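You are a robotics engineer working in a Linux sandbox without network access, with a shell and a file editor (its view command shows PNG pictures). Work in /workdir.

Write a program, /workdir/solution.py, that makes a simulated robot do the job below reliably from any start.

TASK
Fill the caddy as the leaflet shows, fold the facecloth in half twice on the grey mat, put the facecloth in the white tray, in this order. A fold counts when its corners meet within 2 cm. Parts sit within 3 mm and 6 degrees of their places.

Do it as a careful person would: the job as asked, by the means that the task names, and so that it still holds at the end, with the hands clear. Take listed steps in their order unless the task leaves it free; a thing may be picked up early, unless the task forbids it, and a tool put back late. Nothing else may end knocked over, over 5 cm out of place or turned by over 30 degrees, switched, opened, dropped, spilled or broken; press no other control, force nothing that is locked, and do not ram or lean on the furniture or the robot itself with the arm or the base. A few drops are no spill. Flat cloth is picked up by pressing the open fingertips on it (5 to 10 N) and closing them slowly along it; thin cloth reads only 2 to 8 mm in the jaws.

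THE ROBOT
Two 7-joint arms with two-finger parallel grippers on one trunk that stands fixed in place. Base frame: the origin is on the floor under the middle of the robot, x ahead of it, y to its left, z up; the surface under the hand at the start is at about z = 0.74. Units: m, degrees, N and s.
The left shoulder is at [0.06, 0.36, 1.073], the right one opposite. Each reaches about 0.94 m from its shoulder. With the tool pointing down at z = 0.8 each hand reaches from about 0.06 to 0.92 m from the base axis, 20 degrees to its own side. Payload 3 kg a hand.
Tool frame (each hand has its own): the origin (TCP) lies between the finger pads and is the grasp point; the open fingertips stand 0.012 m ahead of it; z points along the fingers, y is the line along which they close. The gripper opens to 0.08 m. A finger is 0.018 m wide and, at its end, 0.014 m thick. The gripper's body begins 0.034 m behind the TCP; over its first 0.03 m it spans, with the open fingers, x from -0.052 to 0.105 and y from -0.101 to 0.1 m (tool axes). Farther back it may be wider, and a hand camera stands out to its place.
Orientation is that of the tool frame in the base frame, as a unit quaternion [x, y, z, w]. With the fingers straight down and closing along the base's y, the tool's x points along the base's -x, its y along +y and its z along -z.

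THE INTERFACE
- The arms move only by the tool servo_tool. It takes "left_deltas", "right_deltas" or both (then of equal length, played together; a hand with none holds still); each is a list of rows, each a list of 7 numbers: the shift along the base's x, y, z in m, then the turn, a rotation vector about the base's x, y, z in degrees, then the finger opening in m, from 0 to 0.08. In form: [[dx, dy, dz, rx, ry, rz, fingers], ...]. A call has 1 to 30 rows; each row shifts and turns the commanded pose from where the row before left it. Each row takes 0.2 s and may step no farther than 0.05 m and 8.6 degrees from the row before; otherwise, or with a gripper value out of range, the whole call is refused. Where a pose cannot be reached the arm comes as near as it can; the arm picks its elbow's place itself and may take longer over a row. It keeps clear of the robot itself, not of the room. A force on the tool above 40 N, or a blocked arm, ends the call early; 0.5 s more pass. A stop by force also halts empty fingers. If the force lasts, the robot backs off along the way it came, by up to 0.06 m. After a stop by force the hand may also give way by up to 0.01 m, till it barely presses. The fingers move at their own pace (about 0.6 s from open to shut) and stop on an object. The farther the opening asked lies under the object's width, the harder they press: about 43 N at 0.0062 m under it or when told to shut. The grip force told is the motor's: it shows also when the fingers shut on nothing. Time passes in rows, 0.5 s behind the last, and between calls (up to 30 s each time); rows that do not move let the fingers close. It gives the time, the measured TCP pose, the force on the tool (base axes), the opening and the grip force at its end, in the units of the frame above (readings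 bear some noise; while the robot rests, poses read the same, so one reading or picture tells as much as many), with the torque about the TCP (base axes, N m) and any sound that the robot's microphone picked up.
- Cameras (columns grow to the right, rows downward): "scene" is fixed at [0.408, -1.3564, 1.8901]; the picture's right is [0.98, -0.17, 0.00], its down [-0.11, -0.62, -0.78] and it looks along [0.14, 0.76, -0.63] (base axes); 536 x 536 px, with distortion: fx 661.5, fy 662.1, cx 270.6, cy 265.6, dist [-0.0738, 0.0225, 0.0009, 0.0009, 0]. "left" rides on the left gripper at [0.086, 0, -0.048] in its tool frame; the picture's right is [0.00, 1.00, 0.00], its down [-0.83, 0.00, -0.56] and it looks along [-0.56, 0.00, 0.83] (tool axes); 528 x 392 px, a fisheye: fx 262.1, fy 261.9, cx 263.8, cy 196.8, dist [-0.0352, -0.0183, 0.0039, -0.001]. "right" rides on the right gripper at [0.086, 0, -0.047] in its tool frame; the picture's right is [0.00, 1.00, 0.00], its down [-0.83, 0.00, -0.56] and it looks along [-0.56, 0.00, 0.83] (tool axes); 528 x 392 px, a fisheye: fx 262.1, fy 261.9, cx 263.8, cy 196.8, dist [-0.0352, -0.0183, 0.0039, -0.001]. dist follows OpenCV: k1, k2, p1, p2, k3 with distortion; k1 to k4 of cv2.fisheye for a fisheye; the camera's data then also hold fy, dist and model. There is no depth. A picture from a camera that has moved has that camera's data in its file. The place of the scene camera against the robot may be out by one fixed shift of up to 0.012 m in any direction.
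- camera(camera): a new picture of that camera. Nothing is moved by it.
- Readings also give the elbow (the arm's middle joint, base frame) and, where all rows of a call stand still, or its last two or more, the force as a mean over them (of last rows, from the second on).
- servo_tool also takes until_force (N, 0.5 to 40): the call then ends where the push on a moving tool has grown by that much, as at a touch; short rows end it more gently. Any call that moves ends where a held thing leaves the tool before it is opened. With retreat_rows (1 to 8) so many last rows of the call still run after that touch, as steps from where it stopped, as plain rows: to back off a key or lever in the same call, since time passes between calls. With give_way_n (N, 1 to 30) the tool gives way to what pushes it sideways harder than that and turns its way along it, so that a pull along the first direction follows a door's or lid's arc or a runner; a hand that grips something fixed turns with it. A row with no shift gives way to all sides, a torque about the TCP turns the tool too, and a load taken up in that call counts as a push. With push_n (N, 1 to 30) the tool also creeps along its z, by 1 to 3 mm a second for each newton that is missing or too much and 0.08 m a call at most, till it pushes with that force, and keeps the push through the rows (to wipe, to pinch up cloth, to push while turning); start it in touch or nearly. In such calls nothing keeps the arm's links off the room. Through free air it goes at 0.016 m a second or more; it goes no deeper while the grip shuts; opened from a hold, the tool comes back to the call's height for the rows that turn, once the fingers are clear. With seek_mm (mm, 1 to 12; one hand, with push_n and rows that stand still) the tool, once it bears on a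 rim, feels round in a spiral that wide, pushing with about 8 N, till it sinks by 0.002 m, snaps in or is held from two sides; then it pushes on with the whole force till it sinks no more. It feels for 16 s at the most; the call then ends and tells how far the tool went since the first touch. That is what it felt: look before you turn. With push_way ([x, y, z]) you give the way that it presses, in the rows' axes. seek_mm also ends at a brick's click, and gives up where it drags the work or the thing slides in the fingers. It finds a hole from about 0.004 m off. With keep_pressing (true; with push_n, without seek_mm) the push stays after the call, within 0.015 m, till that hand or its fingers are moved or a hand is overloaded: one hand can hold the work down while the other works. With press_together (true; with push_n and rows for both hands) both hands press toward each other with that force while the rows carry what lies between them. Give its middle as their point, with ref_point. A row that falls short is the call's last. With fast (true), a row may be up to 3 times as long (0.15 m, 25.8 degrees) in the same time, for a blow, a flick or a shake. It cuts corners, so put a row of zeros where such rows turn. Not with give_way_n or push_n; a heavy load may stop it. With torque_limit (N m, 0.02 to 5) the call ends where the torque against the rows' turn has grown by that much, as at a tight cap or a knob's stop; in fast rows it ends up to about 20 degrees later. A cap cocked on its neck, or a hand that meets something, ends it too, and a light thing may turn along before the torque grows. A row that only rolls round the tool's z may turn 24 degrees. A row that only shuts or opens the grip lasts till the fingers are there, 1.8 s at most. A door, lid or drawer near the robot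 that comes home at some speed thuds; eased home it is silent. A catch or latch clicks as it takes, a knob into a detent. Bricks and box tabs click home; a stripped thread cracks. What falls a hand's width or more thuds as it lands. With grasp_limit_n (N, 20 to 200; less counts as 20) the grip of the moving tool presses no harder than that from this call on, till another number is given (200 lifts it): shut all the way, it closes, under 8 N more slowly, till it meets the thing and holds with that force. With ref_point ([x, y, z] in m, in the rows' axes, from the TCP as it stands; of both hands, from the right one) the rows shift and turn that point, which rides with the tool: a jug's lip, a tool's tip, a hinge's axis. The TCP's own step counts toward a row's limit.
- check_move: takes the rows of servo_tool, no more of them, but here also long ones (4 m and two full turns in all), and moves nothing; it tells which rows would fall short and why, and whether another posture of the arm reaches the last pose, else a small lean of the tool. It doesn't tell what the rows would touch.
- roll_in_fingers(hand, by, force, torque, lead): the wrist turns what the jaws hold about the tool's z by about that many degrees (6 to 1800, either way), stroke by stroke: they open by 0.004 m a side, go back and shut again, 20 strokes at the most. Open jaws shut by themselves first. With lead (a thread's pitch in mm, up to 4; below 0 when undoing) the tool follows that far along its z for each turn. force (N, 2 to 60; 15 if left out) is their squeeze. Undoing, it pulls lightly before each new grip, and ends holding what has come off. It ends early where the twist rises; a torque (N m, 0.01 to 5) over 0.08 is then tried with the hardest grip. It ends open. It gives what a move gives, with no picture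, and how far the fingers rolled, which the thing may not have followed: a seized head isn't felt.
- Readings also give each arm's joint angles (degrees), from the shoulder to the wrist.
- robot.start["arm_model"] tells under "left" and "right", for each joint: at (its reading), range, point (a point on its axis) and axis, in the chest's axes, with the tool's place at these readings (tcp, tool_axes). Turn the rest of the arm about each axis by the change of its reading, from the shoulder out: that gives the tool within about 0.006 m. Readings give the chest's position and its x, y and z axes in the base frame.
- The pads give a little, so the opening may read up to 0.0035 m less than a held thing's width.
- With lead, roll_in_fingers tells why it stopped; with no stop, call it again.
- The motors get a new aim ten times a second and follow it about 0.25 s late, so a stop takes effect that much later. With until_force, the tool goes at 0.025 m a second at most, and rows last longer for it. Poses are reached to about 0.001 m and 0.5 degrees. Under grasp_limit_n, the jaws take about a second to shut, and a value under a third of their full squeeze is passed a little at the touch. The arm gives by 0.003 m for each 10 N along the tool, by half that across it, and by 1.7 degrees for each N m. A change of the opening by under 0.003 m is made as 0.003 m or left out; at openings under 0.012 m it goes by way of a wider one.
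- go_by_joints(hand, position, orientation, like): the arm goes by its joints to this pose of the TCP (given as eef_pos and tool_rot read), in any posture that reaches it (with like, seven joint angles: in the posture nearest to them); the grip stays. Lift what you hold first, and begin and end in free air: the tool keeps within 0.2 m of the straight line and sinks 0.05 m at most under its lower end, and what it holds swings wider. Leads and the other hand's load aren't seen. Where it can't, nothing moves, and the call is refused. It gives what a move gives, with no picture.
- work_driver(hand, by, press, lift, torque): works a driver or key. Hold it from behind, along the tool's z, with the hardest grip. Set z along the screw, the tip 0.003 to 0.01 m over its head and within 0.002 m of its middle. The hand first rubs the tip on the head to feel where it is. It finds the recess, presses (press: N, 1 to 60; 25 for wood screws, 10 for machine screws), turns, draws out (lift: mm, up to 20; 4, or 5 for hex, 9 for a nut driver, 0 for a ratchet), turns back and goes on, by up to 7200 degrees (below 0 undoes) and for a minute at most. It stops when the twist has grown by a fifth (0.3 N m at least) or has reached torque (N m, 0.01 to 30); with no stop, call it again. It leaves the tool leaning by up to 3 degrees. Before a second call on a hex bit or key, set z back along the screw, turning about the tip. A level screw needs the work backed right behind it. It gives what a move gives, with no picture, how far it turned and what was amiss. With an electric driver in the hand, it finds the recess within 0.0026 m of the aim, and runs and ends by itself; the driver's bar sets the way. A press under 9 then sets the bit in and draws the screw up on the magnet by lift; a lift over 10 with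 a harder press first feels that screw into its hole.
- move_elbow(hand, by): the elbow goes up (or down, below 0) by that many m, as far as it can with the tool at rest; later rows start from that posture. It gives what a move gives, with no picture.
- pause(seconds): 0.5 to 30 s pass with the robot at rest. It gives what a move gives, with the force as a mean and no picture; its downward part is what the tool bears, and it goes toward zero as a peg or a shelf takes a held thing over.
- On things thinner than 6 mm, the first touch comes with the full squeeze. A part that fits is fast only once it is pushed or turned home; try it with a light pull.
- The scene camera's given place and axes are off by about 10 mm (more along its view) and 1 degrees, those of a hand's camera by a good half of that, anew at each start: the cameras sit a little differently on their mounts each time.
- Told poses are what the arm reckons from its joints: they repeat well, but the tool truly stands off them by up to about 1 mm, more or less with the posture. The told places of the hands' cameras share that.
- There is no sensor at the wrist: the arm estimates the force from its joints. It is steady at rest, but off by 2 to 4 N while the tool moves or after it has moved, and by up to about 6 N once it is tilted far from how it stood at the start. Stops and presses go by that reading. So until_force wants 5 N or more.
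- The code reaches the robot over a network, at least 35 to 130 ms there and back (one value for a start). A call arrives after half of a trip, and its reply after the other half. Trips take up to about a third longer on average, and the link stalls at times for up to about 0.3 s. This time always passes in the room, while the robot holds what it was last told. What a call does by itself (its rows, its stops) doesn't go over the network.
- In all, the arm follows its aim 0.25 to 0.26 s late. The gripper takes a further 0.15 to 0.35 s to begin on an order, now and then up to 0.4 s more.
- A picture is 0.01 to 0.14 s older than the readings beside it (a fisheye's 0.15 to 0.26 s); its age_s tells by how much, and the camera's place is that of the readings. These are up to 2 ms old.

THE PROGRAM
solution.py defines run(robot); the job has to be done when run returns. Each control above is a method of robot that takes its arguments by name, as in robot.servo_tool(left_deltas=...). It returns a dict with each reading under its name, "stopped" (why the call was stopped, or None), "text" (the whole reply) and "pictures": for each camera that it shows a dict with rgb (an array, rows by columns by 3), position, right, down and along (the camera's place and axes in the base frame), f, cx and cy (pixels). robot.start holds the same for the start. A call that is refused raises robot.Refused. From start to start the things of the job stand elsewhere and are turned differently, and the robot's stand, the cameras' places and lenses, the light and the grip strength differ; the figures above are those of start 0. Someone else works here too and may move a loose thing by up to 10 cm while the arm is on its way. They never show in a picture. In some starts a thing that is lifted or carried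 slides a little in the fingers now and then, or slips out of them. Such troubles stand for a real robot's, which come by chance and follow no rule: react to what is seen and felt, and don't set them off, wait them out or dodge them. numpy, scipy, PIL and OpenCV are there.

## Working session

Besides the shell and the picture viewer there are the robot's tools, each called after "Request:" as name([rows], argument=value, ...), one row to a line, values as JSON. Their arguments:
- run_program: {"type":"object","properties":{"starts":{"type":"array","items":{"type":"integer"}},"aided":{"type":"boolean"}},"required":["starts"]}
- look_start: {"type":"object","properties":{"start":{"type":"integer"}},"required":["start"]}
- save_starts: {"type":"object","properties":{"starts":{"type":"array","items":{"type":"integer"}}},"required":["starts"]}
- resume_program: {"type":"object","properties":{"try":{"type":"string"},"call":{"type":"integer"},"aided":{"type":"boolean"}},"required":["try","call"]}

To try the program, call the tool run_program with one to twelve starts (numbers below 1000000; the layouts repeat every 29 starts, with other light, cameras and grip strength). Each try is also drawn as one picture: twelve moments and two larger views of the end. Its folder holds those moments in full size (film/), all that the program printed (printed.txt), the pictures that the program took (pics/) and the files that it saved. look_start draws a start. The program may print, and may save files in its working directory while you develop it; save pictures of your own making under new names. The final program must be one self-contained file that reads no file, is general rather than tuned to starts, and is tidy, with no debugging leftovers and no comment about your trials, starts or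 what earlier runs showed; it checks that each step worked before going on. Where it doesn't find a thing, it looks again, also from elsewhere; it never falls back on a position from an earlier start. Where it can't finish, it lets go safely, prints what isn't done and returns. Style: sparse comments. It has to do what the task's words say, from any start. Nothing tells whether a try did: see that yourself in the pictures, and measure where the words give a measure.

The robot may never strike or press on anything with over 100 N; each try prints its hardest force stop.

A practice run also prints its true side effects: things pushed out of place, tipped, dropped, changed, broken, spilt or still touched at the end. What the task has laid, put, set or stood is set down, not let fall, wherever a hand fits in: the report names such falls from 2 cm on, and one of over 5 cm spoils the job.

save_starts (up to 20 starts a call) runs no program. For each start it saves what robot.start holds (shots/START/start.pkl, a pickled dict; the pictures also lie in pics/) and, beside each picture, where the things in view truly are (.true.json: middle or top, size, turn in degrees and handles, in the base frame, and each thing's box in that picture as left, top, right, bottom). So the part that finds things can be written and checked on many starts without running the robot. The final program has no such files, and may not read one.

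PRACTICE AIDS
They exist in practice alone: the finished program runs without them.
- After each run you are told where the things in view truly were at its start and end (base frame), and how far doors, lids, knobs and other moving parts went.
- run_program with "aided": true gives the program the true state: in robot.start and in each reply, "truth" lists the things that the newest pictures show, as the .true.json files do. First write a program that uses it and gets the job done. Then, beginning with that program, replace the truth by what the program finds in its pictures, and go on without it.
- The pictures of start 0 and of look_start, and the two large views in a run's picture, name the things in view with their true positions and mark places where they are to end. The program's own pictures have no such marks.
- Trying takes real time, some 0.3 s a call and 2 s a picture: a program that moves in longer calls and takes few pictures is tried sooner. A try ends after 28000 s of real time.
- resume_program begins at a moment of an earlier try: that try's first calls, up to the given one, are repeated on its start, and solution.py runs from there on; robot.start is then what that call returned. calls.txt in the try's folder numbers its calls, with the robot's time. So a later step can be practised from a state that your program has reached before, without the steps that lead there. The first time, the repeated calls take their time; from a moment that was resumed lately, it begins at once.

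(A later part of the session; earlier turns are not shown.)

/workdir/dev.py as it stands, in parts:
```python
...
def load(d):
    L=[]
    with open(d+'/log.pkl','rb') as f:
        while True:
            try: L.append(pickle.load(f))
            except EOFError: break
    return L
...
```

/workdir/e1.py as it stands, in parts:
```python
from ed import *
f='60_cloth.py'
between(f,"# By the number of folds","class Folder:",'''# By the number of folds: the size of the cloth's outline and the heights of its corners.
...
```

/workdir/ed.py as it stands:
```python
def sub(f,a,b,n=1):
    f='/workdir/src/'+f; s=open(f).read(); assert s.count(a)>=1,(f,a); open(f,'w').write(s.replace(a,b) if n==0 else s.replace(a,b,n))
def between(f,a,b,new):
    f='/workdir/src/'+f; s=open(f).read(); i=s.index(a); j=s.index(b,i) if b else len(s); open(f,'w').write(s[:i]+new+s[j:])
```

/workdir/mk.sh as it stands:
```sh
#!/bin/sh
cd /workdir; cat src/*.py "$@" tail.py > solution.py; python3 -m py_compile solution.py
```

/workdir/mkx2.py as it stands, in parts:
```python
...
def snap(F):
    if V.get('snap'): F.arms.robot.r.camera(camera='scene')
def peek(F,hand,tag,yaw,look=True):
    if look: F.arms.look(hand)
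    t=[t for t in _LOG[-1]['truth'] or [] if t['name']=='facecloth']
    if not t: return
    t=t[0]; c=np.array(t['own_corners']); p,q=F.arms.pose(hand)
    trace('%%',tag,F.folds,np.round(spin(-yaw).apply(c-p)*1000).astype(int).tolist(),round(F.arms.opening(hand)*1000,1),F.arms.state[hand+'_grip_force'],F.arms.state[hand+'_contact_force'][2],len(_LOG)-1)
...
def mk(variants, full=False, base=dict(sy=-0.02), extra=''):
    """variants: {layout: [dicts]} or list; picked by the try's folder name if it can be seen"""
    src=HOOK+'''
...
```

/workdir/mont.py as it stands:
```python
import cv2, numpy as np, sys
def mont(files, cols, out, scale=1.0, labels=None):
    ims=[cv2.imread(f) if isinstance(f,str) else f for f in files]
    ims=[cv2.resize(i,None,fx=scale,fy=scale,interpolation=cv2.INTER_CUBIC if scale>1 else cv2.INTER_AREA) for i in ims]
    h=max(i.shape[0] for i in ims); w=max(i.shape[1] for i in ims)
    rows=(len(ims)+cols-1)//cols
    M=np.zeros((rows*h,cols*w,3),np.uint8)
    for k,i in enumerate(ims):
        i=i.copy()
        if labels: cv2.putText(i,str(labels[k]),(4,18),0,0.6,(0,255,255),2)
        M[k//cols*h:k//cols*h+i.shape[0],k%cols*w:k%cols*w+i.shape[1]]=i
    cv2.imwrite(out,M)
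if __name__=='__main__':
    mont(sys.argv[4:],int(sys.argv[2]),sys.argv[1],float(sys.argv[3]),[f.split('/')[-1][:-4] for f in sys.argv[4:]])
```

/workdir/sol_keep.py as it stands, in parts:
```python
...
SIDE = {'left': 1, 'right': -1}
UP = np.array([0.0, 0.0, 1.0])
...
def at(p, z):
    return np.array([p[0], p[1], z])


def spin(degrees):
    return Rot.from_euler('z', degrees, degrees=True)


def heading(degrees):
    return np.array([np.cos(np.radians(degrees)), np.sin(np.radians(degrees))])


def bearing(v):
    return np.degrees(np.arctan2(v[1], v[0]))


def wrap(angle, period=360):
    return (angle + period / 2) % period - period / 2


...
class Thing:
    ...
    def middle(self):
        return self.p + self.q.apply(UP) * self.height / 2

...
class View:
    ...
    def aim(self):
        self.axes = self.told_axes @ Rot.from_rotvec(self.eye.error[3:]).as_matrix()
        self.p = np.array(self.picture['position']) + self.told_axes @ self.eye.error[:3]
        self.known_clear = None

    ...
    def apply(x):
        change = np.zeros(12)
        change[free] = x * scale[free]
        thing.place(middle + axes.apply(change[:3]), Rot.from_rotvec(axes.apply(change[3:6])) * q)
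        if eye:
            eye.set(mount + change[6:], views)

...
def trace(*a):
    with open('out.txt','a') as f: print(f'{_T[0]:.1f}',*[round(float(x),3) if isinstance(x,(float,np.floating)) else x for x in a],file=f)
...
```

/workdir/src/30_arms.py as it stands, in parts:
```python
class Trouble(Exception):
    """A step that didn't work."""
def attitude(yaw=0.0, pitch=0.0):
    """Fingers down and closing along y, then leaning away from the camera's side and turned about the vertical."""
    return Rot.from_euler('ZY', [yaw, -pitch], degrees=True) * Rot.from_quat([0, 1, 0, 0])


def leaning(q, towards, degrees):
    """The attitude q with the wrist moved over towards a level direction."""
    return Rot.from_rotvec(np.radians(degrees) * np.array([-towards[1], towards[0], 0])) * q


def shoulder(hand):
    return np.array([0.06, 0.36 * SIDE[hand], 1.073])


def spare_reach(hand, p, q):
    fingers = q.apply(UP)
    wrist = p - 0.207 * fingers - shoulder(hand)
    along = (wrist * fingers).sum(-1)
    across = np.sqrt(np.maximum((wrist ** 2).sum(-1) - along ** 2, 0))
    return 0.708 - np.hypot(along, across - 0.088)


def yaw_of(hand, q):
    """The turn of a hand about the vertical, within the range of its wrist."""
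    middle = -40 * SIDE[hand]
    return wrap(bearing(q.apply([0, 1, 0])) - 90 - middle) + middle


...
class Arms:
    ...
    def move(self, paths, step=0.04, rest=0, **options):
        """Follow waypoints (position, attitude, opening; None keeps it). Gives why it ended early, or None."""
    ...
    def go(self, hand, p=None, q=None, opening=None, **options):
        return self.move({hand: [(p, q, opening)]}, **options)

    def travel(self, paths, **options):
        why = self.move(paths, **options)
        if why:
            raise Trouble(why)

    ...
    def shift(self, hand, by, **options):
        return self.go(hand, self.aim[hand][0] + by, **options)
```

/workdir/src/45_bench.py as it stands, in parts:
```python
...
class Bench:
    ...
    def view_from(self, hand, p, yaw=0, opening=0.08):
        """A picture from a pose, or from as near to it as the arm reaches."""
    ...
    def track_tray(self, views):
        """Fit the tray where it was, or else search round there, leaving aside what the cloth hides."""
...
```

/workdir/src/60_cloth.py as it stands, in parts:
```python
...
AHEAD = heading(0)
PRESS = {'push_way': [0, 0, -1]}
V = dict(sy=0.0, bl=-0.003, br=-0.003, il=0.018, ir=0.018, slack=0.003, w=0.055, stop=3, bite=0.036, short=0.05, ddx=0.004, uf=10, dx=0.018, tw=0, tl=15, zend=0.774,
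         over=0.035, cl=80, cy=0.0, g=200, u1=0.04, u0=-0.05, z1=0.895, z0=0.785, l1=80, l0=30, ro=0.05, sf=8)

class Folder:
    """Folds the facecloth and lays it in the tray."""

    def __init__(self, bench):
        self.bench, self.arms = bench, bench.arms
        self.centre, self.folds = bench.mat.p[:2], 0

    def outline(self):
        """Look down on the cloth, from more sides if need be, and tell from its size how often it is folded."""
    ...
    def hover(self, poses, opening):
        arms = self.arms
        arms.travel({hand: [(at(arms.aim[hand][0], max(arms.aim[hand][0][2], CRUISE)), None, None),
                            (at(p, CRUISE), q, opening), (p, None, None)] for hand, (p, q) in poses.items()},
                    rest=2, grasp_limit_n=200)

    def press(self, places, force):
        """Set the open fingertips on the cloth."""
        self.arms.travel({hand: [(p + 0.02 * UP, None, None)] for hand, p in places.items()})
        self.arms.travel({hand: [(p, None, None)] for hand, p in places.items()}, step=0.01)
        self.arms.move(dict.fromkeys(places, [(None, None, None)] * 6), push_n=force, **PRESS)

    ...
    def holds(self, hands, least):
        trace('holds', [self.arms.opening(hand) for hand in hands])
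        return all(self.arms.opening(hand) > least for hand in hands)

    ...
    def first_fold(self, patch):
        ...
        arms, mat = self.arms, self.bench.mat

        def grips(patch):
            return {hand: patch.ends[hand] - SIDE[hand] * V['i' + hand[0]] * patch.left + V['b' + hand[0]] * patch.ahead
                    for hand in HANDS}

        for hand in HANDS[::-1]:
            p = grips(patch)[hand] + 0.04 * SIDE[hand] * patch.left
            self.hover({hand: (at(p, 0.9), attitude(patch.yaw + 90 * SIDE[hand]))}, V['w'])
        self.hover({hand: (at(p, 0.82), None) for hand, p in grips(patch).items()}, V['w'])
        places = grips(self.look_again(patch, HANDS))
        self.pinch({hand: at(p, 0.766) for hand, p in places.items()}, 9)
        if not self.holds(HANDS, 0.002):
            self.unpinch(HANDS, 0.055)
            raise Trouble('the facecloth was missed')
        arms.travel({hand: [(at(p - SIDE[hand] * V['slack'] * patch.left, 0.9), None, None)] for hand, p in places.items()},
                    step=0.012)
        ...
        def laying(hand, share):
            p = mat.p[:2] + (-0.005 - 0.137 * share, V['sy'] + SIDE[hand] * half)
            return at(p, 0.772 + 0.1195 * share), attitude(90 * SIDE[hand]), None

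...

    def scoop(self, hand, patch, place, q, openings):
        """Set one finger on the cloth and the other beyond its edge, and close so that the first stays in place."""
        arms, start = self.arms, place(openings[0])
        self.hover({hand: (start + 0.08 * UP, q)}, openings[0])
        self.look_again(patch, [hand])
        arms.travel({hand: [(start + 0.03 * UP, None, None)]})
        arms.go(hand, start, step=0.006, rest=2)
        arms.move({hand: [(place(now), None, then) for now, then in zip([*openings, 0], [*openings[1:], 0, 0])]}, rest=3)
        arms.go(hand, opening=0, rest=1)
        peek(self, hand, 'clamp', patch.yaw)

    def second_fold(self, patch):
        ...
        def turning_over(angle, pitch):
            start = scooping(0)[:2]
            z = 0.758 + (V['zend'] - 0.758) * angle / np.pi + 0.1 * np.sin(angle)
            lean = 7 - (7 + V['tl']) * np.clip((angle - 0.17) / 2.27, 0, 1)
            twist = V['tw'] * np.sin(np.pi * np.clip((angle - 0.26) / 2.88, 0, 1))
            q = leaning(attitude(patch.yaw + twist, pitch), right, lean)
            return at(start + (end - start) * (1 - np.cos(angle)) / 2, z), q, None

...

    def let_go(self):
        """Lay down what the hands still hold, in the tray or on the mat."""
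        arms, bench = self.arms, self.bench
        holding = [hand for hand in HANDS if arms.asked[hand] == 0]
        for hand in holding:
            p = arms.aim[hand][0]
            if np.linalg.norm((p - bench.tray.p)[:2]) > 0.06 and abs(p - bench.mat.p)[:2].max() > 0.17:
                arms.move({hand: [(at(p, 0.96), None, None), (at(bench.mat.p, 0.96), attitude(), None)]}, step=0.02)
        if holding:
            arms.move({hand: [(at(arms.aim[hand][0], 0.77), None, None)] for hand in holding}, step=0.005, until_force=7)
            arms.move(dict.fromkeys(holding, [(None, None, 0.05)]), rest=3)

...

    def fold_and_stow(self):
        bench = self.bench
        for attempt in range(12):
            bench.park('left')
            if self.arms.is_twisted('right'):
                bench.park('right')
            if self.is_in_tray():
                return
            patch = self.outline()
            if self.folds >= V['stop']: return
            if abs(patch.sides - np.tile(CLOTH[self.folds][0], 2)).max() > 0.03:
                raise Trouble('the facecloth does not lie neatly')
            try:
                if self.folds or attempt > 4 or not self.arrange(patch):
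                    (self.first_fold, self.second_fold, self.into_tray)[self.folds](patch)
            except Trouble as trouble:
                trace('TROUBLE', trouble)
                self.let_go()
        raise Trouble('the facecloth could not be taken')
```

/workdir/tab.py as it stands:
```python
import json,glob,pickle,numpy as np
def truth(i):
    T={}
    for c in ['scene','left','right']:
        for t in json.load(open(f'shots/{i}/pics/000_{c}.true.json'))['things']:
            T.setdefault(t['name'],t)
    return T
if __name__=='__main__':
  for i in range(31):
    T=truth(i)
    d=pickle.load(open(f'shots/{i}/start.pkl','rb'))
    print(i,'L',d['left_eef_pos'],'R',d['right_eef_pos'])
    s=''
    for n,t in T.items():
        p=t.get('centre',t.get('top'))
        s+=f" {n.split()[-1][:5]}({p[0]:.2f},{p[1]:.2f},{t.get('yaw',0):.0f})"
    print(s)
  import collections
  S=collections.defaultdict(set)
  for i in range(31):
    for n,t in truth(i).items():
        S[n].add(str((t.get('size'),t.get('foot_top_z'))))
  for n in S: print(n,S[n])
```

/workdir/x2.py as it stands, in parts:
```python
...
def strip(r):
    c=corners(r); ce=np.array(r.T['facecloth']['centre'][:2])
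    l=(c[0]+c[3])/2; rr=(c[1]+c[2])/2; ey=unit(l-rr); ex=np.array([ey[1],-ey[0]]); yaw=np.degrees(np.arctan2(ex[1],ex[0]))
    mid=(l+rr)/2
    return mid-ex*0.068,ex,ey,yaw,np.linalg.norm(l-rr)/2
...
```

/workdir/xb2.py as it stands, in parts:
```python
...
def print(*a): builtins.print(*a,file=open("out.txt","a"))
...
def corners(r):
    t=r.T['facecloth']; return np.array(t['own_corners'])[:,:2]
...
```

```bash
cd /workdir; python3 sd.py 81 82 83 | grep -v "^    " | sed 's/\[h[^]]*\]//; s/\[c c0[^]]*\]//' | cut -c1-130
```

```text
177 sx:.03 L6,-3 R14,-3  [o c0 11,-14 c3 -1,2 op4.0 g42] ==(0,8)(14,-2)(7,-11) M20 t87
179 sx:.03,zr:.845 L1,-3 R10,-3  [o c0 14,-17 c3 -1,3 op4.5 g26] ==(7,14)(10,-3)(7,-9) M23 t91
181 sx:.03,zr:.87,rs:.06 L2,-1 R16,-3  [o c0 18,-5 c3 2,5 op4.2 g40] ==(6,22)(15,-2)(7,-10) M32 t85
183 zr:.865,rs:.06 L0,-4 R12,-2  [o c0 5,-8 c3 -4,3 op4.6 g27] ==(4,1)(12,-3)(7,-12) M14 t82
190 sx:.03,zr:.845 L5,-3 R13,-3  [o c0 7,-3 c3 -8,3 op5.0 g10] ==(4,26)(12,-2)(9,4) M29 t80
193 sx:.03,zr:.87,rs:.06 L1,-2 R17,-1  [o c0 11,-20 c3 3,4 op4.2 g37] ==(11,8)(18,-1)(10,-10) M18 t81
198 zr:.865,rs:.06 L8,-3 R13,-3  [o c0 7,-12 c3 -5,5 op4.6 g28] ==(3,5)(13,-3)(13,-16) M23 t94
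199 sx:.03 L4,-4 R13,-2  [o c0 14,-11 c3 -4,3 op4.3 g42] ==(0,9)(13,-1)(6,-8) M18 t87
201 sx:.03,zr:.845 L3,-3 R14,-3  [o c0 8,-7 c3 2,5 op4.2 g38] ==(7,8)(13,-2)(10,-11) M19 t84
202 sx:.03,zr:.87,rs:.06 L1,-2 R15,-2  [o c0 14,2 c3 1,4 op4.4 g38] ==(10,5)(16,-2)(9,-14) M19 t80
206 lr:45 L3,-3 R15,-4  [o c0 9,-7 c3 -8,11 op4.6 g40] ==(7,25)(15,-3)(13,2) M29 t81
208 lr:60 L3,-3 R14,-2 L3,-3 R14,-2  [o c0 13,-4 c3 -14,16 op7.8 g9] ==(7,0)(14,-2)(10,-15) M18 t80
210 ll:0,lr:45 L3,-2 R18,-3  [o c0 11,-5 c3 -10,16 op6.7 g16] ==(10,7)(19,-2)(15,-8) M19 t80
212 ll:45,lr:45 L5,-3 R16,-2  [o c0 4,-4 c3 -13,11 op7.4 g12] ==(10,3)(16,-2)(15,-7) M17 t77
219 ll:30,lr:60 L4,-2 R17,-2  [o c0 11,-9 c3 -11,17 op7.7 g9] ==(8,2)(17,-1)(12,-13) M18 t80
222 drift:.025 L7,-3 R10,-2 L7,-3 R10,-2  [o c0 2,3 c3 -10,13 op7.0 g13] ==(1,7)(10,-1)(5,-7) M15 t91
227 drift:-.025 L1,-3 R14,-4 L1,-3 R15,-4  [o c0 17,-9 c3 0,14 op7.2 g10] ==(8,5)(14,-3)(9,-8) M14 t87
228 lr:45 L8,-4 R18,-2  [o c0 8,-12 c3 -13,15 op7.0 g13] ==(4,2)(17,-1)(8,-14) M17 t90
230 lr:35 L2,-3 R11,-3 L2,-3 R11,-3  [o c0 11,-4 c3 -11,15 op7.6 g11] ==(5,1)(11,-3)(10,-15) M18 t78
231 lr:45,drift:.025 L5,-2 R19,-2  [o c0 9,-13 c3 -2,13 op5.0 g44] ==(11,17)(18,0)(11,1) M20 t78
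235 il:.01,ir:.01  L5,-4 R14,-4  [o c0 1,5 c3 -11,14 op6.7 g20] ==(6,8)(15,-4)(8,-2) M16 t78
237 il:.027,ir:.027  L3,-4 R11,-2  [o c0 13,-6 c3 -5,17 op6.9 g18] ==(5,3)(11,-2)(3,-13) M16 t89
239 il:.036,ir:.036  L7,-5 R10,-2  [o c0 2,5 c3 -8,17 op7.3 g12] ==(3,10)(10,-2)(5,-2) M14 t75
241 wl:15,wr:15  L14,-16 R7,-17  [o c0 8,-14 c3 23,3 op6.6 g12] ==(6,11)(8,-16)(12,-11) M27 t85
248 wl:-15,wr:-15  L3,2 R12,3  [o c0 8,2 c3 -8,16 op5.0 g19] ==(4,28)(11,4)(0,3) M28 t87
251 slack:.0  L4,-2 R8,-3  [o c0 3,-2 c3 -12,11 op7.2 g10] ==(-2,4)(6,-2)(1,-14) M18 t90
256 slack:.01  L32,-3 R12,-5  [o c0 9,-12 c3 -9,17 op12.9 g26] ==(0,9)(12,-5)(7,-10) M20 t93
257 w:.04  L7,-12 R5,-10  [o c0 2,7 c3 -10,14 op4.7 g41] ==(1,8)(6,-10)(5,-8) M19 t89
259 w:.072  L4,-23 R-29,-23  [o c0 11,-5 c3 -6,1 op7.8 g10] ==(-14,2)(-28,-24)(-13,3) M37 t72
260 ll:-15,lr:-15  L2,-4 R13,-2  [o c0 17,-7 c3 -6,16 op7.0 g11] ==(9,4)(14,-2)(12,-8) M14 t89
```

```bash
cd /workdir; cat > t45.py <<'E'
from dev import *
import glob
# t45.py run tag(nth peek name) : peeks by their name in out.txt
ims=[];lab=[]
S=float(sys.argv[3]); box=eval(sys.argv[4]) if len(sys.argv)>4 else (0,392,0,528); rot=int(sys.argv[5]) if len(sys.argv)>5 else 2
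for d in sorted(glob.glob(f'runs/{int(sys.argv[1]):03d}_*'),key=lambda d:int(d.split('start')[1])):
    L=load(d)
    for name in sys.argv[2].split(','):
        n,f=name.split(':')
        ls=[l.split() for l in open(d+'/out.txt') if f'%% {n} {f} ' in l]
        if not ls: continue
        im=L[int(ls[0][-1])]['pic']['rgb'][box[0]:box[1],box[2]:box[3],::-1].astype(float); im=(im*220/np.percentile(im,97)).clip(0,255).astype(np.uint8)
        ims.append(np.ascontiguousarray(np.rot90(im,rot))); lab.append(d.split('start')[1]+n)
mont(ims,min(len(ims),int(1250/(ims[0].shape[1]*S))),'v/m.png',S,lab)
E
python3 t45.py 85 pre:2 1.0 "(30,330,64,464)" 1
```

```text
(no output)
```

View /workdir/v/m.png

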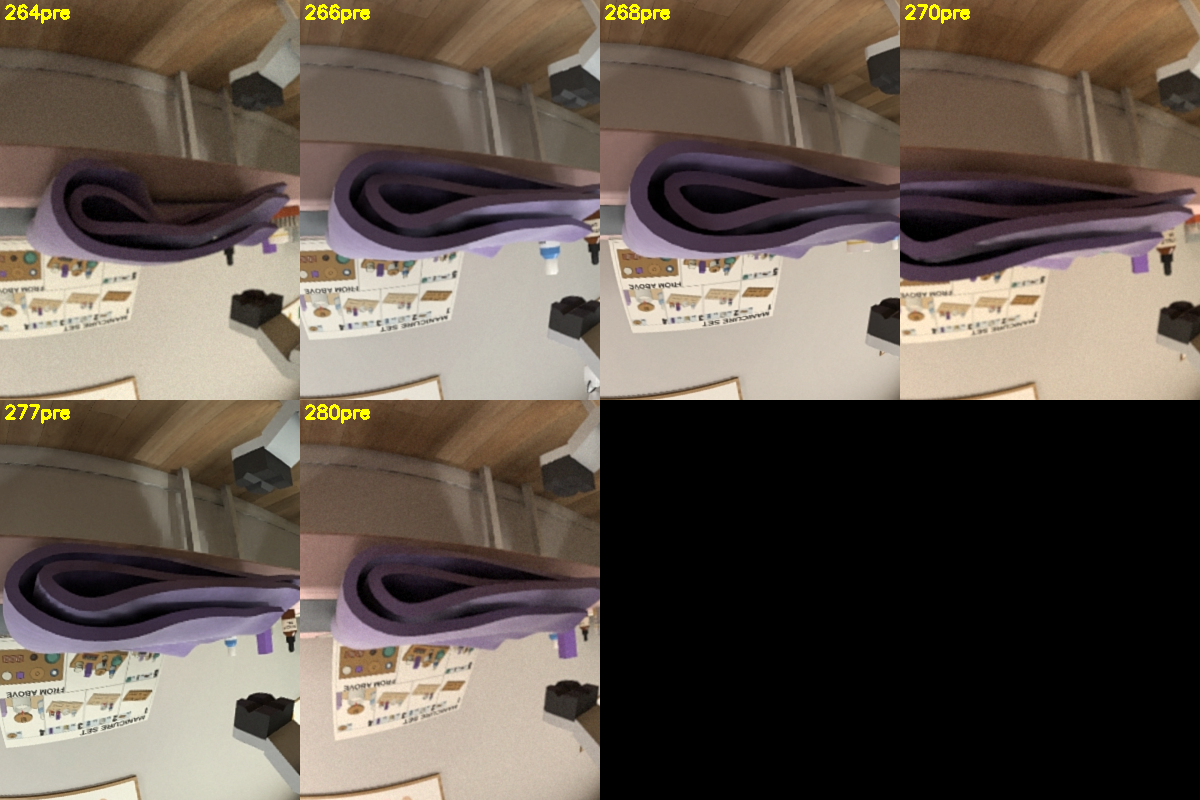

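```bash
cd /workdir; cp -r src src_old4; cat > e2.py <<'E'
from ed import *
f='60_cloth.py'
between(f,"V = dict(","class Folder:",'''V = dict(sy=0.0, bl=-0.003, br=-0.003, il=0.027, ir=0.027, wt=0, slack=0.003, w=0.055, stop=3, uf=10,
         ci=0.022, ey=0.0, ex=0.0, ez=0.774, amp=0.1, lead=0, fa=0, fl=85, fo=0.018, roll=180, wy=0.0, sw=0.0, back=1,
         over=0.035, cl=80, cy=0.045, g=200, rot=0, bite=0.032, ub=0.012, hb=0.035, hz=0.01, z0=0.785, l1=65, l0=30, ro=0.04, sf=8)


def level(yaw, lean):
    """The right hand pointing along a bearing, its fingers one above the other."""
    return leaning(attitude(yaw + 90), -heading(yaw), lean)


''')
sub(f,"attitude(patch.yaw + 90 * SIDE[hand]))}, V['w'])","attitude(patch.yaw + 90 * SIDE[hand] + V['wt']))}, V['w'])")
sub(f,"attitude(90 * SIDE[hand]), None","attitude(90 * SIDE[hand] + V['wt']), None")
between(f,"    def scoop(","    def let_go(",'''    def slide(self, patch, start, end, turn):
        """Press the fingertips on the folded cloth, slide it along and look at it again."""
        arms = self.arms
        self.hover({'right': (at(start, 0.85), attitude(patch.yaw))}, 0.07)
        self.press({'right': at(start, 0.766 + 0.0075 * self.folds)}, V['sf'])
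        arms.go('right', at(end, arms.aim['right'][0][2]), attitude(patch.yaw + turn), step=0.005, push_n=V['sf'], **PRESS)
        arms.shift('right', 0.07 * UP, step=0.015)
        self.centre = end + spin(turn).apply(at(patch.middle - start, 0))[:2]
        return self.outline()

    def clamp(self, p, yaw, lean):
        """Take what overhangs the table's edge by its faces."""
        arms, q = self.arms, level(yaw, lean)
        before = p - 0.045 * at(heading(yaw), 0)
        arms.travel({'right': [(at(p, 0.95), level(yaw, 0), 0.08), (at(before, 0.9), q, None), (before, None, None)]})
        peek(self, 'right', 'pre', 0)
        arms.travel({'right': [(p, None, None)]}, step=0.015)
        arms.move({'right': [(None, None, opening) for opening in np.linspace(0.07, 0.02, 6)]}, rest=1)
        arms.move({'right': [(None, None, 0)]}, rest=4, grasp_limit_n=V['g'])
        peek(self, 'right', 'clamp', 0)

    def second_fold(self, patch):
        """Slide the open side over the table's edge, take its right corner by the faces and turn it over like a page."""
        arms, brink = self.arms, self.bench.mat.p[0] - 0.185
        start = patch.corners[:2].mean(0) + 0.065 * patch.ahead
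        patch = self.slide(patch, start, np.array([brink - V['over'] + 0.065, start[1]]), -patch.yaw)
        left, right = patch.corners[:2]
        start = np.array([brink - 0.016, right[1] + V['ci'], 0.745])
        end = np.array([left[0] + start[0] - right[0] + V['ex'], left[1] - V['ci'] + V['ey'], V['ez']])
        yaw = min(0, bearing(start - 0.207 * at(AHEAD, 0) - shoulder('right')) - 25) + V['fa']
        self.clamp(start, yaw, V['fl'])
        if not self.holds(['right'], 0.002):
            raise Trouble('the corner of the facecloth was missed')

        def turning_over(angle):
            share = angle / np.pi
            p = start + (end - start) * (1 - np.cos(angle)) / 2 + V['amp'] * np.sin(angle) * UP + V['sw'] * np.sin(angle) * at(AHEAD, 0)
            q = level(yaw * (1 - share), V['fl'])
            return p, q * spin(-V['roll'] * share - V['lead'] * np.sin(angle)), None

        arc = [turning_over(angle) for angle in np.radians(np.arange(6, 181, 6))]
        arms.travel({'right': arc[:15]}, step=0.02)
        peek(self, 'right', 'up', 0)
        snap(self)
        arms.travel({'right': arc[15:]}, step=0.02, rest=2)
        peek(self, 'right', 'over', 0)
        snap(self)
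        arms.go('right', opening=V['fo'], rest=3)
        arms.shift('right', (-0.045, V['wy'], 0), step=0.008)
        peek(self, 'right', 'free', 0)
        arms.shift('right', 0.14 * UP)
        q = arms.aim['right'][1]
        arms.travel({'right': [(None, q * spin(angle), None) for angle in np.linspace(0, V['roll'], 27)[1:]]})
        arms.travel({'right': [(at(end, 0.95), level(0, 0), 0.08)]})
        self.centre, self.folds = patch.middle + 0.075 * patch.left, 2
        patch = self.outline()
        if V['back']:
            self.slide(patch, patch.middle, patch.middle + 0.065 * AHEAD, 0)

    def into_tray(self, patch):
        """Slide the cloth part way over the table's edge, take all layers by their faces and lay it in the tray."""
        arms, bench, tray = self.arms, self.bench, self.bench.tray
        bench.track_tray([bench.view_from('right', at(tray.p + (-0.06, 0.03, 0), 0.95))])
        brink, turn = bench.mat.p[0] - 0.185, V['rot'] - patch.yaw
        turned = spin(turn).apply(np.c_[patch.corners - patch.middle, np.zeros(4)])[:, :2]
        jut = turned[0, 0] if V['rot'] else turned[:2, 0].mean()
        patch = self.slide(patch, patch.middle, np.array([brink - V['over'] - jut, patch.middle[1]]), turn)
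        corner = patch.corners[np.argmax(patch.corners @ heading(135 + V['rot']))]
        grip = np.array([brink - 0.016, corner[1] - (0 if V['rot'] else 0.075 - V['cy']), 0.75])
        self.clamp(grip, 0, V['cl'])
        if not self.holds(['right'], 0.006):
            raise Trouble('not all layers of the facecloth were caught')
        best = bearing(tray.p - shoulder('right'))
        yaw = best + wrap(tray.yaw - patch.yaw - best, 90)
        along, length = heading(yaw), patch.corners[:, 0].max() - grip[0]
        flat = tray.p + spin(yaw).apply(at(grip[:2] - patch.middle, 0))

        def laying(share):
            z = V['z0'] + (0.754 + length + V['hz'] - V['z0']) * share
            lean = max(lean for lean in range(V['l0'], V['l1'] + 1) if lean == V['l0'] or z + 0.034 * heading(lean)[0] - 0.102 * heading(lean)[1] > 0.772)
            p, q = at(flat[:2] + along * (V['ub'] + (length - V['hb'] - V['ub']) * share), z), level(yaw, lean)
            return p - at(heading(best), 0) * max(0, 0.005 - spare_reach('right', p, q)), q, None

        top, q, _ = laying(1)
        high = top[2] + 0.055
        arms.travel({'right': [(grip + (0.02, 0, 0.06), None, None), (at(grip + (0.08, 0, 0), high), level(0, 25), None)]}, step=0.012, rest=2)
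        peek(self, 'right', 'hung', 0)
        snap(self)
        arms.travel({'right': [(at(tray.p[:2] - 0.06 * heading(best), high), level(yaw, 25), None), (at(top, high), q, None)]}, step=0.02, rest=3)
        snap(self)
        self.centre = tray.p[:2]
        arms.travel({'right': [laying(share) for share in np.linspace(1, 0.5, 5)]}, step=0.01)
        peek(self, 'right', 'half', yaw)
        snap(self)
        arms.travel({'right': [laying(share) for share in np.linspace(0.5, 0, 5)[1:]]}, step=0.01, rest=1)
        peek(self, 'right', 'laid', yaw)
        snap(self)
        arms.move({'right': [(None, None, opening) for opening in np.linspace(0.02, V['ro'], 4)]}, rest=2)
        arms.shift('right', -0.06 * arms.aim['right'][1].apply(UP), step=0.01)
        arms.go('right', at(arms.aim['right'][0], 0.93), level(yaw, 0))

''')
sub(f,"    def fold_and_stow(self):\n        bench = self.bench\n        for attempt in range(12):","    def fold_and_stow(self):\n        bench = self.bench\n        for attempt in range(V.get('n', 12)):")
sub(f,"                trace('TROUBLE', trouble)\n","                trace('TROUBLE', trouble)\n                if V.get('quit'): return\n")
E
python3 e2.py; sed -n '/^def turning/,/^class/p' src/30_arms.py | head -3; cat > sd.py <<'E'
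import glob,sys,re,numpy as np
# corners in the frame of the stack: x from the open side to the first fold, y from the spine to the open end; relative to the bottom corner c3
for r in sys.argv[1:]:
  for d in sorted(glob.glob(f'runs/{int(r):03d}_*'),key=lambda d:int(d.split('start')[1])):
    o=d.split('start')[1]
    for l in open(d+'/out.txt'):
        w=l.split()
        if len(w)<2: continue
        if w[1]=='VAR': o+=' '+w[2].replace(':0.',':.').replace('-0.','-.').strip('{}')
        if w[1]=='outline': P=np.array(eval(l[l.index('[['):l.index(']]')+2])); tray=l[l.index('IN')+3:].split(']')[0].strip('[ ').split() if ' IN ' in l else None
        if w[1]=='%%' and w[2] in ('over','clamp') :
            c=np.array(eval(l[l.index('[['):l.index(']]')+2]))
            if w[2]=='over': o+=' [o %d,%d %d,%d]'%(*(c[1]-c[3])[:2],*(c[2]-c[3])[:2])
            else: o+=' op%s'%w[-4]
        if w[1]=='##' and w[2]!='0':
            c=np.array(eval(l[l.index('[['):l.index(']]')+2]))
            if w[2]=='1': o+=' L%d,%d R%d,%d'%(*(c[0]-c[3]),*(c[1]-c[2]))
            else:
                k=np.argmin(np.linalg.norm(P-c.mean(0),axis=1)); e=P[k-1]-P[k]+P[k-2]-P[k-3]; a=np.arctan2(e[1],e[0])
                R=np.array([[np.cos(a),-np.sin(a)],[np.sin(a),np.cos(a)]]); m=np.round((c-c[3])@R).astype(int)
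                o+=('\n    TRAY(%s)'%','.join(str(round(float(x))) for x in tray) if tray else '')+' =(%d,%d)(%d,%d)(%d,%d)M%.0f t%s'%(*m[0],*m[1],*m[2],max(np.linalg.norm(a-b) for a in c for b in c),w[-2][3:].ljust(2,'0'))
        if (w[1]=='TROUBLE' ) or 'Error' in l or 'Trouble:' in l or 'Refused' in l or w[1]=='short': o+=' !!'+l.strip()[-60:]
    print(o[:560])
E
python3 - <<'E'
from mkx2 import *
mk({264:dict(),266:dict(rot=45,over=0.038),268:dict(amp=0.12,ci=0.03),270:dict(amp=0.08,cy=0.02),277:dict(wt=7,rot=45,over=0.038),280:dict(wt=7,lead=25)},base=dict(sy=-0.02,snap=1,quit=1,n=5))
E
```

```text
def turning(hand, start, end, least=1):
    """The number of steps of a turn that stays within the wrist's range, and the attitudes on its way."""
    turn = yaw_of(hand, end) - yaw_of(hand, start)
```

```bash
cd /workdir; python3 - <<'E'
from ed import *
sub('30_arms.py',"""    turn = yaw_of(hand, end) - yaw_of(hand, start)
""","""    rolled = max(abs(q.apply([0, 1, 0])[2]) for q in (start, end)) > 0.5
    turn = 0 if rolled or (end * start.inv()).magnitude() < 0.15 else yaw_of(hand, end) - yaw_of(hand, start)
""")
from mkx2 import *
mk({264:dict(),266:dict(rot=45,over=0.038),268:dict(amp=0.12,ci=0.03),270:dict(amp=0.08,cy=0.02),277:dict(wt=7,rot=45,over=0.038),280:dict(wt=7,lead=25)},base=dict(sy=-0.02,snap=1,quit=1,n=5))
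E
```

```text
(no output)
```

Request:
run_program(starts=[264,266,268,270,277,280], aided=true)

```text
start 264: the program ran to its end; ended at 226 s after 107 calls; force stops 0; side effects: none; picture: runs/086_start264/film.png
truly, at the start (base frame, m): manicure caddy middle [0.776, 0.211, 0.752], turned -96.0 degrees; hand mist bottle middle [0.568, 0.383, 0.783], turned 156.0 degrees; cotton pad jar middle [0.571, 0.227, 0.765], turned 38.0 degrees; buffer block middle [0.747, 0.382, 0.782], turned 96.0 degrees; hand balm tub middle [0.645, 0.261, 0.766], turned 168.0 degrees; finger bowl middle [0.561, 0.314, 0.757], turned -100.0 degrees; cuticle oil dropper middle [0.657, 0.135, 0.775], turned 173.0 degrees; scrubbing brush middle [0.562, 0.109, 0.752], turned -53.0 degrees; wooden jar lid middle [0.581, -0.396, 0.753], turned -5.0 degrees; facecloth middle [0.739, -0.105, 0.743], its own corners [[0.591, 0.05, 0.743], [0.594, -0.252, 0.743], [0.878, -0.254, 0.743], [0.874, 0.047, 0.744]], 100% lying open; grey mat top [0.695, -0.11, 0.74], turned -90.0 degrees; tray top [0.822, -0.437, 0.744], turned -79.0 degrees; white tray middle [0.822, -0.437, 0.755], turned -79.0 degrees
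truly, at the end (base frame, m): manicure caddy middle [0.776, 0.211, 0.752], turned -96.0 degrees; hand mist bottle middle [0.568, 0.383, 0.783], turned 156.0 degrees; cotton pad jar middle [0.571, 0.227, 0.765], turned 38.0 degrees; buffer block middle [0.747, 0.382, 0.782], turned 96.0 degrees; hand balm tub middle [0.645, 0.261, 0.766], turned 168.0 degrees; finger bowl middle [0.561, 0.314, 0.757], turned -100.0 degrees; cuticle oil dropper middle [0.657, 0.135, 0.775], turned 173.0 degrees; scrubbing brush middle [0.562, 0.109, 0.752], turned -53.0 degrees; wooden jar lid middle [0.581, -0.396, 0.753], turned -5.0 degrees; facecloth middle [0.809, -0.434, 0.765], its own corners [[0.878, -0.426, 0.781], [0.878, -0.47, 0.778], [0.853, -0.52, 0.776], [0.857, -0.414, 0.774]], 27% lying open; grey mat top [0.695, -0.11, 0.74], turned -90.0 degrees; tray top [0.822, -0.437, 0.744], turned -79.0 degrees; white tray middle [0.822, -0.437, 0.755], turned -79.0 degrees

start 266: the program ran to its end; ended at 169 s after 80 calls; force stops 0; side effects: mc towel on the floor; picture: runs/086_start266/film.png
truly, at the start (base frame, m): manicure caddy middle [0.818, 0.366, 0.752], turned -85.0 degrees; hand mist bottle middle [0.643, 0.298, 0.783], turned 116.0 degrees; cotton pad jar middle [0.635, 0.431, 0.765], turned -77.0 degrees; buffer block middle [0.594, 0.527, 0.782], turned -106.0 degrees; hand balm tub middle [0.557, 0.369, 0.766], turned -144.0 degrees; finger bowl middle [0.58, 0.612, 0.757], turned 117.0 degrees; cuticle oil dropper middle [0.561, 0.285, 0.775], turned 55.0 degrees; scrubbing brush middle [0.808, 0.573, 0.752], turned -81.0 degrees; wooden jar lid middle [0.584, -0.189, 0.753], turned -175.0 degrees; facecloth middle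 [0.741, 0.045, 0.743], its own corners [[0.599, 0.205, 0.743], [0.59, -0.096, 0.743], [0.873, -0.11, 0.743], [0.882, 0.191, 0.744]], 100% lying open; grey mat top [0.695, 0.04, 0.74], turned -90.0 degrees; tray top [0.77, -0.32, 0.744], turned -68.0 degrees
truly, at the end (base frame, m): manicure caddy middle [0.818, 0.366, 0.752], turned -85.0 degrees; hand mist bottle middle [0.643, 0.298, 0.783], turned 116.0 degrees; cotton pad jar middle [0.635, 0.431, 0.765], turned -77.0 degrees; buffer block middle [0.594, 0.527, 0.782], turned -106.0 degrees; hand balm tub middle [0.557, 0.369, 0.766], turned -144.0 degrees; finger bowl middle [0.58, 0.612, 0.757], turned 117.0 degrees; cuticle oil dropper middle [0.561, 0.285, 0.775], turned 55.0 degrees; scrubbing brush middle [0.808, 0.573, 0.752], turned -81.0 degrees; wooden jar lid middle [0.584, -0.189, 0.753], turned -175.0 degrees; facecloth middle [0.44, 0.129, 0.018], its own corners [[0.538, 0.049, 0.007], [0.469, 0.214, 0.003], [0.472, 0.128, 0.003], [0.518, 0.033, 0.003]], 32% lying open; grey mat top [0.695, 0.04, 0.74], turned -90.0 degrees; tray top [0.77, -0.32, 0.744], turned -68.0 degrees; white tray middle [0.77, -0.32, 0.755], turned -68.0 degrees

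start 268: the program ran to its end; ended at 173 s after 80 calls; force stops 0; side effects: mc towel on the floor; picture: runs/086_start268/film.png
truly, at the start (base frame, m): manicure caddy middle [0.803, 0.163, 0.752], turned 81.0 degrees; hand mist bottle middle [0.731, 0.386, 0.783], turned -117.0 degrees; cotton pad jar middle [0.666, 0.211, 0.765], turned 91.0 degrees; buffer block middle [0.659, 0.341, 0.782], turned -15.0 degrees; hand balm tub middle [0.634, 0.101, 0.766], turned 119.0 degrees; finger bowl middle [0.569, 0.308, 0.757], turned 112.0 degrees; cuticle oil dropper middle [0.639, 0.275, 0.775], turned -141.0 degrees; scrubbing brush middle [0.569, 0.164, 0.752], turned -78.0 degrees; wooden jar lid middle [0.664, -0.465, 0.753], turned 122.0 degrees; facecloth middle [0.719, -0.202, 0.743], its own corners [[0.572, -0.046, 0.743], [0.573, -0.347, 0.743], [0.856, -0.352, 0.743], [0.856, -0.051, 0.744]], 100% lying open; grey mat top [0.695, -0.16, 0.74], turned -90.0 degrees; tray top [0.84, -0.488, 0.744], turned -106.0 degrees; white tray middle [0.84, -0.488, 0.755], turned -106.0 degrees
truly, at the end (base frame, m): manicure caddy middle [0.803, 0.163, 0.752], turned 81.0 degrees; hand mist bottle middle [0.731, 0.386, 0.783], turned -117.0 degrees; cotton pad jar middle [0.666, 0.211, 0.765], turned 91.0 degrees; buffer block middle [0.659, 0.341, 0.782], turned -15.0 degrees; hand balm tub middle [0.634, 0.101, 0.766], turned 119.0 degrees; finger bowl middle [0.569, 0.308, 0.757], turned 112.0 degrees; cuticle oil dropper middle [0.639, 0.275, 0.775], turned -141.0 degrees; scrubbing brush middle [0.569, 0.164, 0.752], turned -78.0 degrees; wooden jar lid middle [0.664, -0.465, 0.753], turned 122.0 degrees; facecloth middle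 [0.446, -0.057, 0.014], its own corners [[0.497, -0.185, 0.003], [0.558, 0.072, 0.003], [0.445, -0.038, 0.002], [0.439, -0.195, 0.004]], 41% lying open; grey mat top [0.695, -0.16, 0.74], turned -90.0 degrees; tray top [0.84, -0.488, 0.744], turned -106.0 degrees; white tray middle [0.84, -0.488, 0.755], turned -106.0 degrees

start 270: the program ran to its end; ended at 229 s after 118 calls; force stops 0; side effects: none; picture: runs/086_start270/film.png
truly, at the start (base frame, m): manicure caddy middle [0.823, 0.326, 0.752], turned 90.0 degrees; hand mist bottle middle [0.581, 0.398, 0.783], turned 177.0 degrees; cotton pad jar middle [0.674, 0.418, 0.765], turned -111.0 degrees; buffer block middle [0.714, 0.274, 0.782], turned 125.0 degrees; hand balm tub middle [0.787, 0.144, 0.766], turned -58.0 degrees; finger bowl middle [0.676, 0.145, 0.757], turned 105.0 degrees; cuticle oil dropper middle [0.591, 0.186, 0.775], turned -161.0 degrees; scrubbing brush middle [0.592, 0.309, 0.752], turned 111.0 degrees; wooden jar lid middle [0.555, -0.436, 0.753], turned -141.0 degrees; facecloth middle [0.734, -0.079, 0.743], its own corners [[0.598, 0.086, 0.743], [0.578, -0.214, 0.743], [0.861, -0.238, 0.743], [0.88, 0.062, 0.744]], 100% lying open; grey mat top [0.695, -0.06, 0.74], turned -90.0 degrees; tray top [0.739, -0.363, 0.744], turned -74.0 degrees; white tray middle [0.739, -0.363, 0.755], turned -74.0 degrees
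truly, at the end (base frame, m): manicure caddy middle [0.823, 0.326, 0.752], turned 90.0 degrees; hand mist bottle middle [0.581, 0.398, 0.783], turned 177.0 degrees; cotton pad jar middle [0.674, 0.418, 0.765], turned -111.0 degrees; buffer block middle [0.714, 0.274, 0.782], turned 125.0 degrees; hand balm tub middle [0.787, 0.144, 0.766], turned -58.0 degrees; finger bowl middle [0.676, 0.145, 0.757], turned 105.0 degrees; cuticle oil dropper middle [0.591, 0.186, 0.775], turned -161.0 degrees; scrubbing brush middle [0.592, 0.309, 0.752], turned 111.0 degrees; wooden jar lid middle [0.555, -0.436, 0.753], turned -141.0 degrees; facecloth middle [0.721, -0.371, 0.758], its own corners [[0.631, -0.317, 0.752], [0.638, -0.311, 0.76], [0.645, -0.324, 0.766], [0.645, -0.315, 0.747]], 27% lying open; grey mat top [0.695, -0.06, 0.74], turned -90.0 degrees; tray top [0.739, -0.363, 0.744], turned -74.0 degrees; white tray middle [0.739, -0.363, 0.755], turned -74.0 degrees

start 277: the program ran to its end; ended at 238 s after 119 calls; force stops 0; side effects: none; picture: runs/086_start277/film.png
truly, at the start (base frame, m): manicure caddy middle [0.752, 0.221, 0.752], turned 92.0 degrees; hand mist bottle middle [0.841, 0.385, 0.783], turned 78.0 degrees; cotton pad jar middle [0.812, 0.491, 0.765], turned -120.0 degrees; buffer block middle [0.749, 0.4, 0.782], turned 4.0 degrees; hand balm tub middle [0.564, 0.354, 0.766], turned 49.0 degrees; finger bowl middle [0.578, 0.503, 0.757], turned -29.0 degrees; cuticle oil dropper middle [0.62, 0.294, 0.775], turned -128.0 degrees; scrubbing brush middle [0.598, 0.151, 0.752], turned 126.0 degrees; wooden jar lid middle [0.593, -0.416, 0.753], turned -78.0 degrees; facecloth middle [0.707, -0.082,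 0.743], its own corners [[0.543, 0.056, 0.743], [0.579, -0.243, 0.743], [0.861, -0.215, 0.743], [0.826, 0.083, 0.744]], 100% lying open; grey mat top [0.695, -0.06, 0.74], turned -90.0 degrees; tray top [0.788, -0.383, 0.744], turned -72.0 degrees; white tray middle [0.788, -0.383, 0.755], turned -72.0 degrees
truly, at the end (base frame, m): manicure caddy middle [0.752, 0.221, 0.752], turned 92.0 degrees; hand mist bottle middle [0.841, 0.385, 0.783], turned 78.0 degrees; cotton pad jar middle [0.812, 0.491, 0.765], turned -120.0 degrees; buffer block middle [0.749, 0.4, 0.782], turned 4.0 degrees; hand balm tub middle [0.564, 0.354, 0.766], turned 49.0 degrees; finger bowl middle [0.578, 0.503, 0.757], turned -29.0 degrees; cuticle oil dropper middle [0.62, 0.294, 0.775], turned -128.0 degrees; scrubbing brush middle [0.598, 0.151, 0.752], turned 126.0 degrees; wooden jar lid middle [0.593, -0.416, 0.753], turned -78.0 degrees; facecloth middle [0.788, -0.378, 0.76], its own corners [[0.696, -0.326, 0.747], [0.682, -0.343, 0.748], [0.697, -0.343, 0.758], [0.731, -0.353, 0.747]], 29% lying open; grey mat top [0.695, -0.06, 0.74], turned -90.0 degrees; tray top [0.788, -0.383, 0.744], turned -72.0 degrees; white tray middle [0.788, -0.383, 0.755], turned -72.0 degrees

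start 280: the program ran to its end; ended at 219 s after 107 calls; force stops 0; side effects: none; picture: runs/086_start280/film.png
truly, at the start (base frame, m): manicure caddy middle [0.801, 0.151, 0.752], turned -94.0 degrees; hand mist bottle middle [0.829, 0.358, 0.783], turned 142.0 degrees; cotton pad jar middle [0.59, 0.208, 0.765], turned -98.0 degrees; buffer block middle [0.675, 0.191, 0.782], turned -67.0 degrees; hand balm tub middle [0.643, 0.285, 0.766], turned -86.0 degrees; finger bowl middle [0.515, 0.296, 0.757], turned 120.0 degrees; cuticle oil dropper middle [0.714, 0.328, 0.775], turned 121.0 degrees; scrubbing brush middle [0.621, 0.051, 0.752], turned -73.0 degrees; wooden jar lid middle [0.615, -0.397, 0.753], turned 50.0 degrees; facecloth middle [0.713, -0.152, 0.743], its own corners [[0.592, 0.024, 0.743], [0.547, -0.273, 0.743], [0.826, -0.321, 0.743], [0.87, -0.023, 0.744]], 100% lying open; grey mat top [0.695, -0.16, 0.74], turned -90.0 degrees; tray top [0.792, -0.474, 0.744], turned -102.0 degrees
truly, at the end (base frame, m): manicure caddy middle [0.801, 0.151, 0.752], turned -94.0 degrees; hand mist bottle middle [0.829, 0.358, 0.783], turned 142.0 degrees; cotton pad jar middle [0.59, 0.208, 0.765], turned -98.0 degrees; buffer block middle [0.675, 0.191, 0.782], turned -67.0 degrees; hand balm tub middle [0.643, 0.285, 0.766], turned -86.0 degrees; finger bowl middle [0.515, 0.296, 0.757], turned 120.0 degrees; cuticle oil dropper middle [0.714, 0.328, 0.775], turned 121.0 degrees; scrubbing brush middle [0.621, 0.051, 0.752], turned -73.0 degrees; wooden jar lid middle [0.615, -0.397, 0.753], turned 50.0 degrees; facecloth middle [0.811, -0.472, 0.765], its own corners [[0.846, -0.463, 0.825], [0.856, -0.471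, 0.806], [0.855, -0.533, 0.784], [0.849, -0.462, 0.786]], 26% lying open; grey mat top [0.695, -0.16, 0.74], turned -90.0 degrees; white tray middle [0.792, -0.474, 0.755], turned -102.0 degrees
```

```bash
cd /workdir; python3 sd.py 86; python3 t44.py 86 2
```

```text
264  L-21,4 R-13,3 L-19,5 R-12,3 op4.9 [o -21,-9 -3,0] =(-18,5)(-25,3)(-17,-1)M25 t85 =(-20,4)(-21,4)(-8,-1)M21 t82 =(-20,4)(-21,4)(-8,-1)M21 t82 =(-19,5)(-24,4)(-14,-3)M24 t82 op13.3 !!2] 8.813 None [-44.5, 72.4, 53.4, 101.9, 0.3, -32.8, -147.8] !!221.2 TROUBLE the arm fell short
266 rot:45,over:.038 L-16,3 R-7,3 L-14,3 R-8,3 op5.6 [o -21,-9 -13,1] !!164.8 TROUBLE the facecloth was not found
268 amp:.12,ci:.03 L-18,6 R-15,4 L-17,6 R-14,3 op4.7 [o -13,-2 -1,-2] !!169.6 TROUBLE the facecloth was not found
270 amp:.08,cy:.02 L-18,4 R-9,2 L-17,3 R-10,2 op4.8 [o -19,-10 -9,-2] =(-17,3)(-18,3)(-19,-6)M20 t85 =(-17,3)(-14,3)(-10,-6)M17 t82 =(-17,3)(-14,3)(-10,-6)M17 t82 =(-16,4)(-16,4)(-16,-7)M17 t82 op13.3
    TRAY(-11,1) =(-14,3)(-5,6)(-3,-8)M16 t86
277 wt:7,rot:45,over:.038 L-22,8 R-10,6 L-19,7 R-9,5 op5.0 [o -24,-12 -12,6] =(-12,9)(-30,0)(-35,-5)M36 t87 =(-19,8)(-37,0)(-28,-5)M37 t82 =(-19,8)(-37,0)(-28,-5)M37 t82 =(-19,9)(-40,-1)(-33,-6)M40 t83 op6.7 !!] 21.769 None [19.5, 43.7, -23.1, 85.9, -163.5, -32.6, 96.5] !!] 79.098 None [19.8, 42.4, -23.5, 86.7, -163.4, -32.8, 96.1] !!] 34.531 None [19.9, 41.0, -23.8, 87.7, -163.3, -32.8, 95.8]
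    TRAY(9,2) =(-13,42)(-34,36)(-22,28)M50 t90 !!] 79.268 None [20.9, 39.4, -24.7, 88.8, -163.6, -32.7, 95.9]
280 wt:7,lead:25 L-19,6 R-9,6 L-17,6 R-9,5 op5.2 [o -21,-10 -9,5] =(-16,6)(-18,9)(-24,-1)M24 t86 =(-18,6)(-19,9)(-16,-1)M21 t86 =(-17,6)(-19,9)(-16,-1)M21 t86 =(-16,6)(-19,8)(-20,-2)M21 t85 op11.3 !!.5] 8.384 None [12.6, 51.9, -22.8, 100.4, 0.7, -32.9, -70.4] !!214.8 TROUBLE the arm fell short
```

View /workdir/v/m.png

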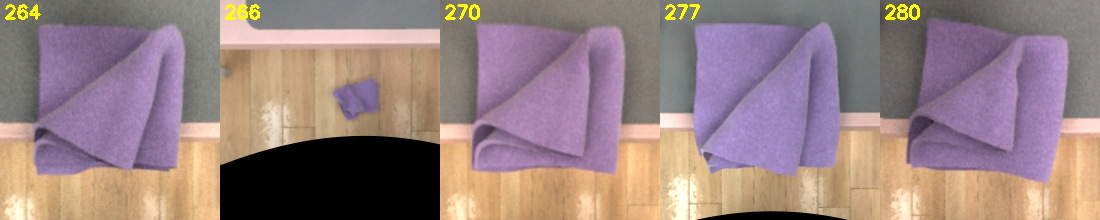

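```bash
cd /workdir; cp -r src src_old5; cat > e3.py <<'E'
from ed import *
f='60_cloth.py'
old=open('src_old4/60_cloth.py').read()
scoop=old[old.index("    def scoop("):old.index("    def into_tray(")]
between(f,"    def second_fold(","    def into_tray(",scoop)
between(f,"V = dict(","def level(",'''V = dict(sy=0.0, bl=-0.003, br=-0.003, il=0.018, ir=0.018, wt=0, slack=0.003, w=0.055, stop=3, uf=10,
         bite=0.036, short=0.046, ddx=0.004, dx=0.04, tw=30, tl=15, zend=0.774, amp=0.1, sw=0,
         over=0.035, cl=80, cy=0.025, g=200, rot=0, ub=0.012, hb=0.03, hz=0.01, z0=0.785, l1=45, l0=30, ro=0.04, sf=8)


''')
sub(f,"+ 0.1 * np.sin(angle)","+ V['amp'] * np.sin(angle)")
sub(f,"return at(start + (end - start) * (1 - np.cos(angle)) / 2, z), q, None","return at(start + (end - start) * (1 - np.cos(angle)) / 2 + V['sw'] * np.sin(angle) * patch.ahead, z), q, None")
sub(f,"(at(grip + (0.08, 0, 0), high), level(0, 25), None)","(at(grip + (0.08, 0, 0), high), level(0, 0), None)")
sub(f,"high), level(yaw, 25), None)","high), level(yaw, 10), None)")
sub(f,"        peek(self, 'right', 'hung', 0)\n","        peek(self, 'right', 'hung', 0)\n        trace('joints', arms.state['right_joint angles'])\n")
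sub(f,"        peek(self, 'right', 'half', yaw)\n","        peek(self, 'right', 'half', yaw)\n        trace('joints', arms.state['right_joint angles'])\n")
E
python3 e3.py; sed -i 's/if w\[2\]==.over.: o+=.*/if w[2]=="over": pass/' sd.py; python3 - <<'E'
from mkx2 import *
mk({264:dict(),266:dict(dx=0.05,tw=45,bl=-0.006),268:dict(tw=0,amp=0.06),270:dict(amp=0.07,bl=-0.006,cy=0.045),277:dict(dx=0.05,amp=0.07,cy=0.0),280:dict(dx=0.03,tw=20,bl=-0.006,br=0),285:dict(dx=0.05,tw=30,sw=0.04,il=0.01,ir=0.01),286:dict(dx=0.04,tw=45,amp=0.12,il=0.01,ir=0.01,cy=0.045)},base=dict(sy=-0.02,snap=0,quit=1,n=5))
E
```

```text
(no output)
```

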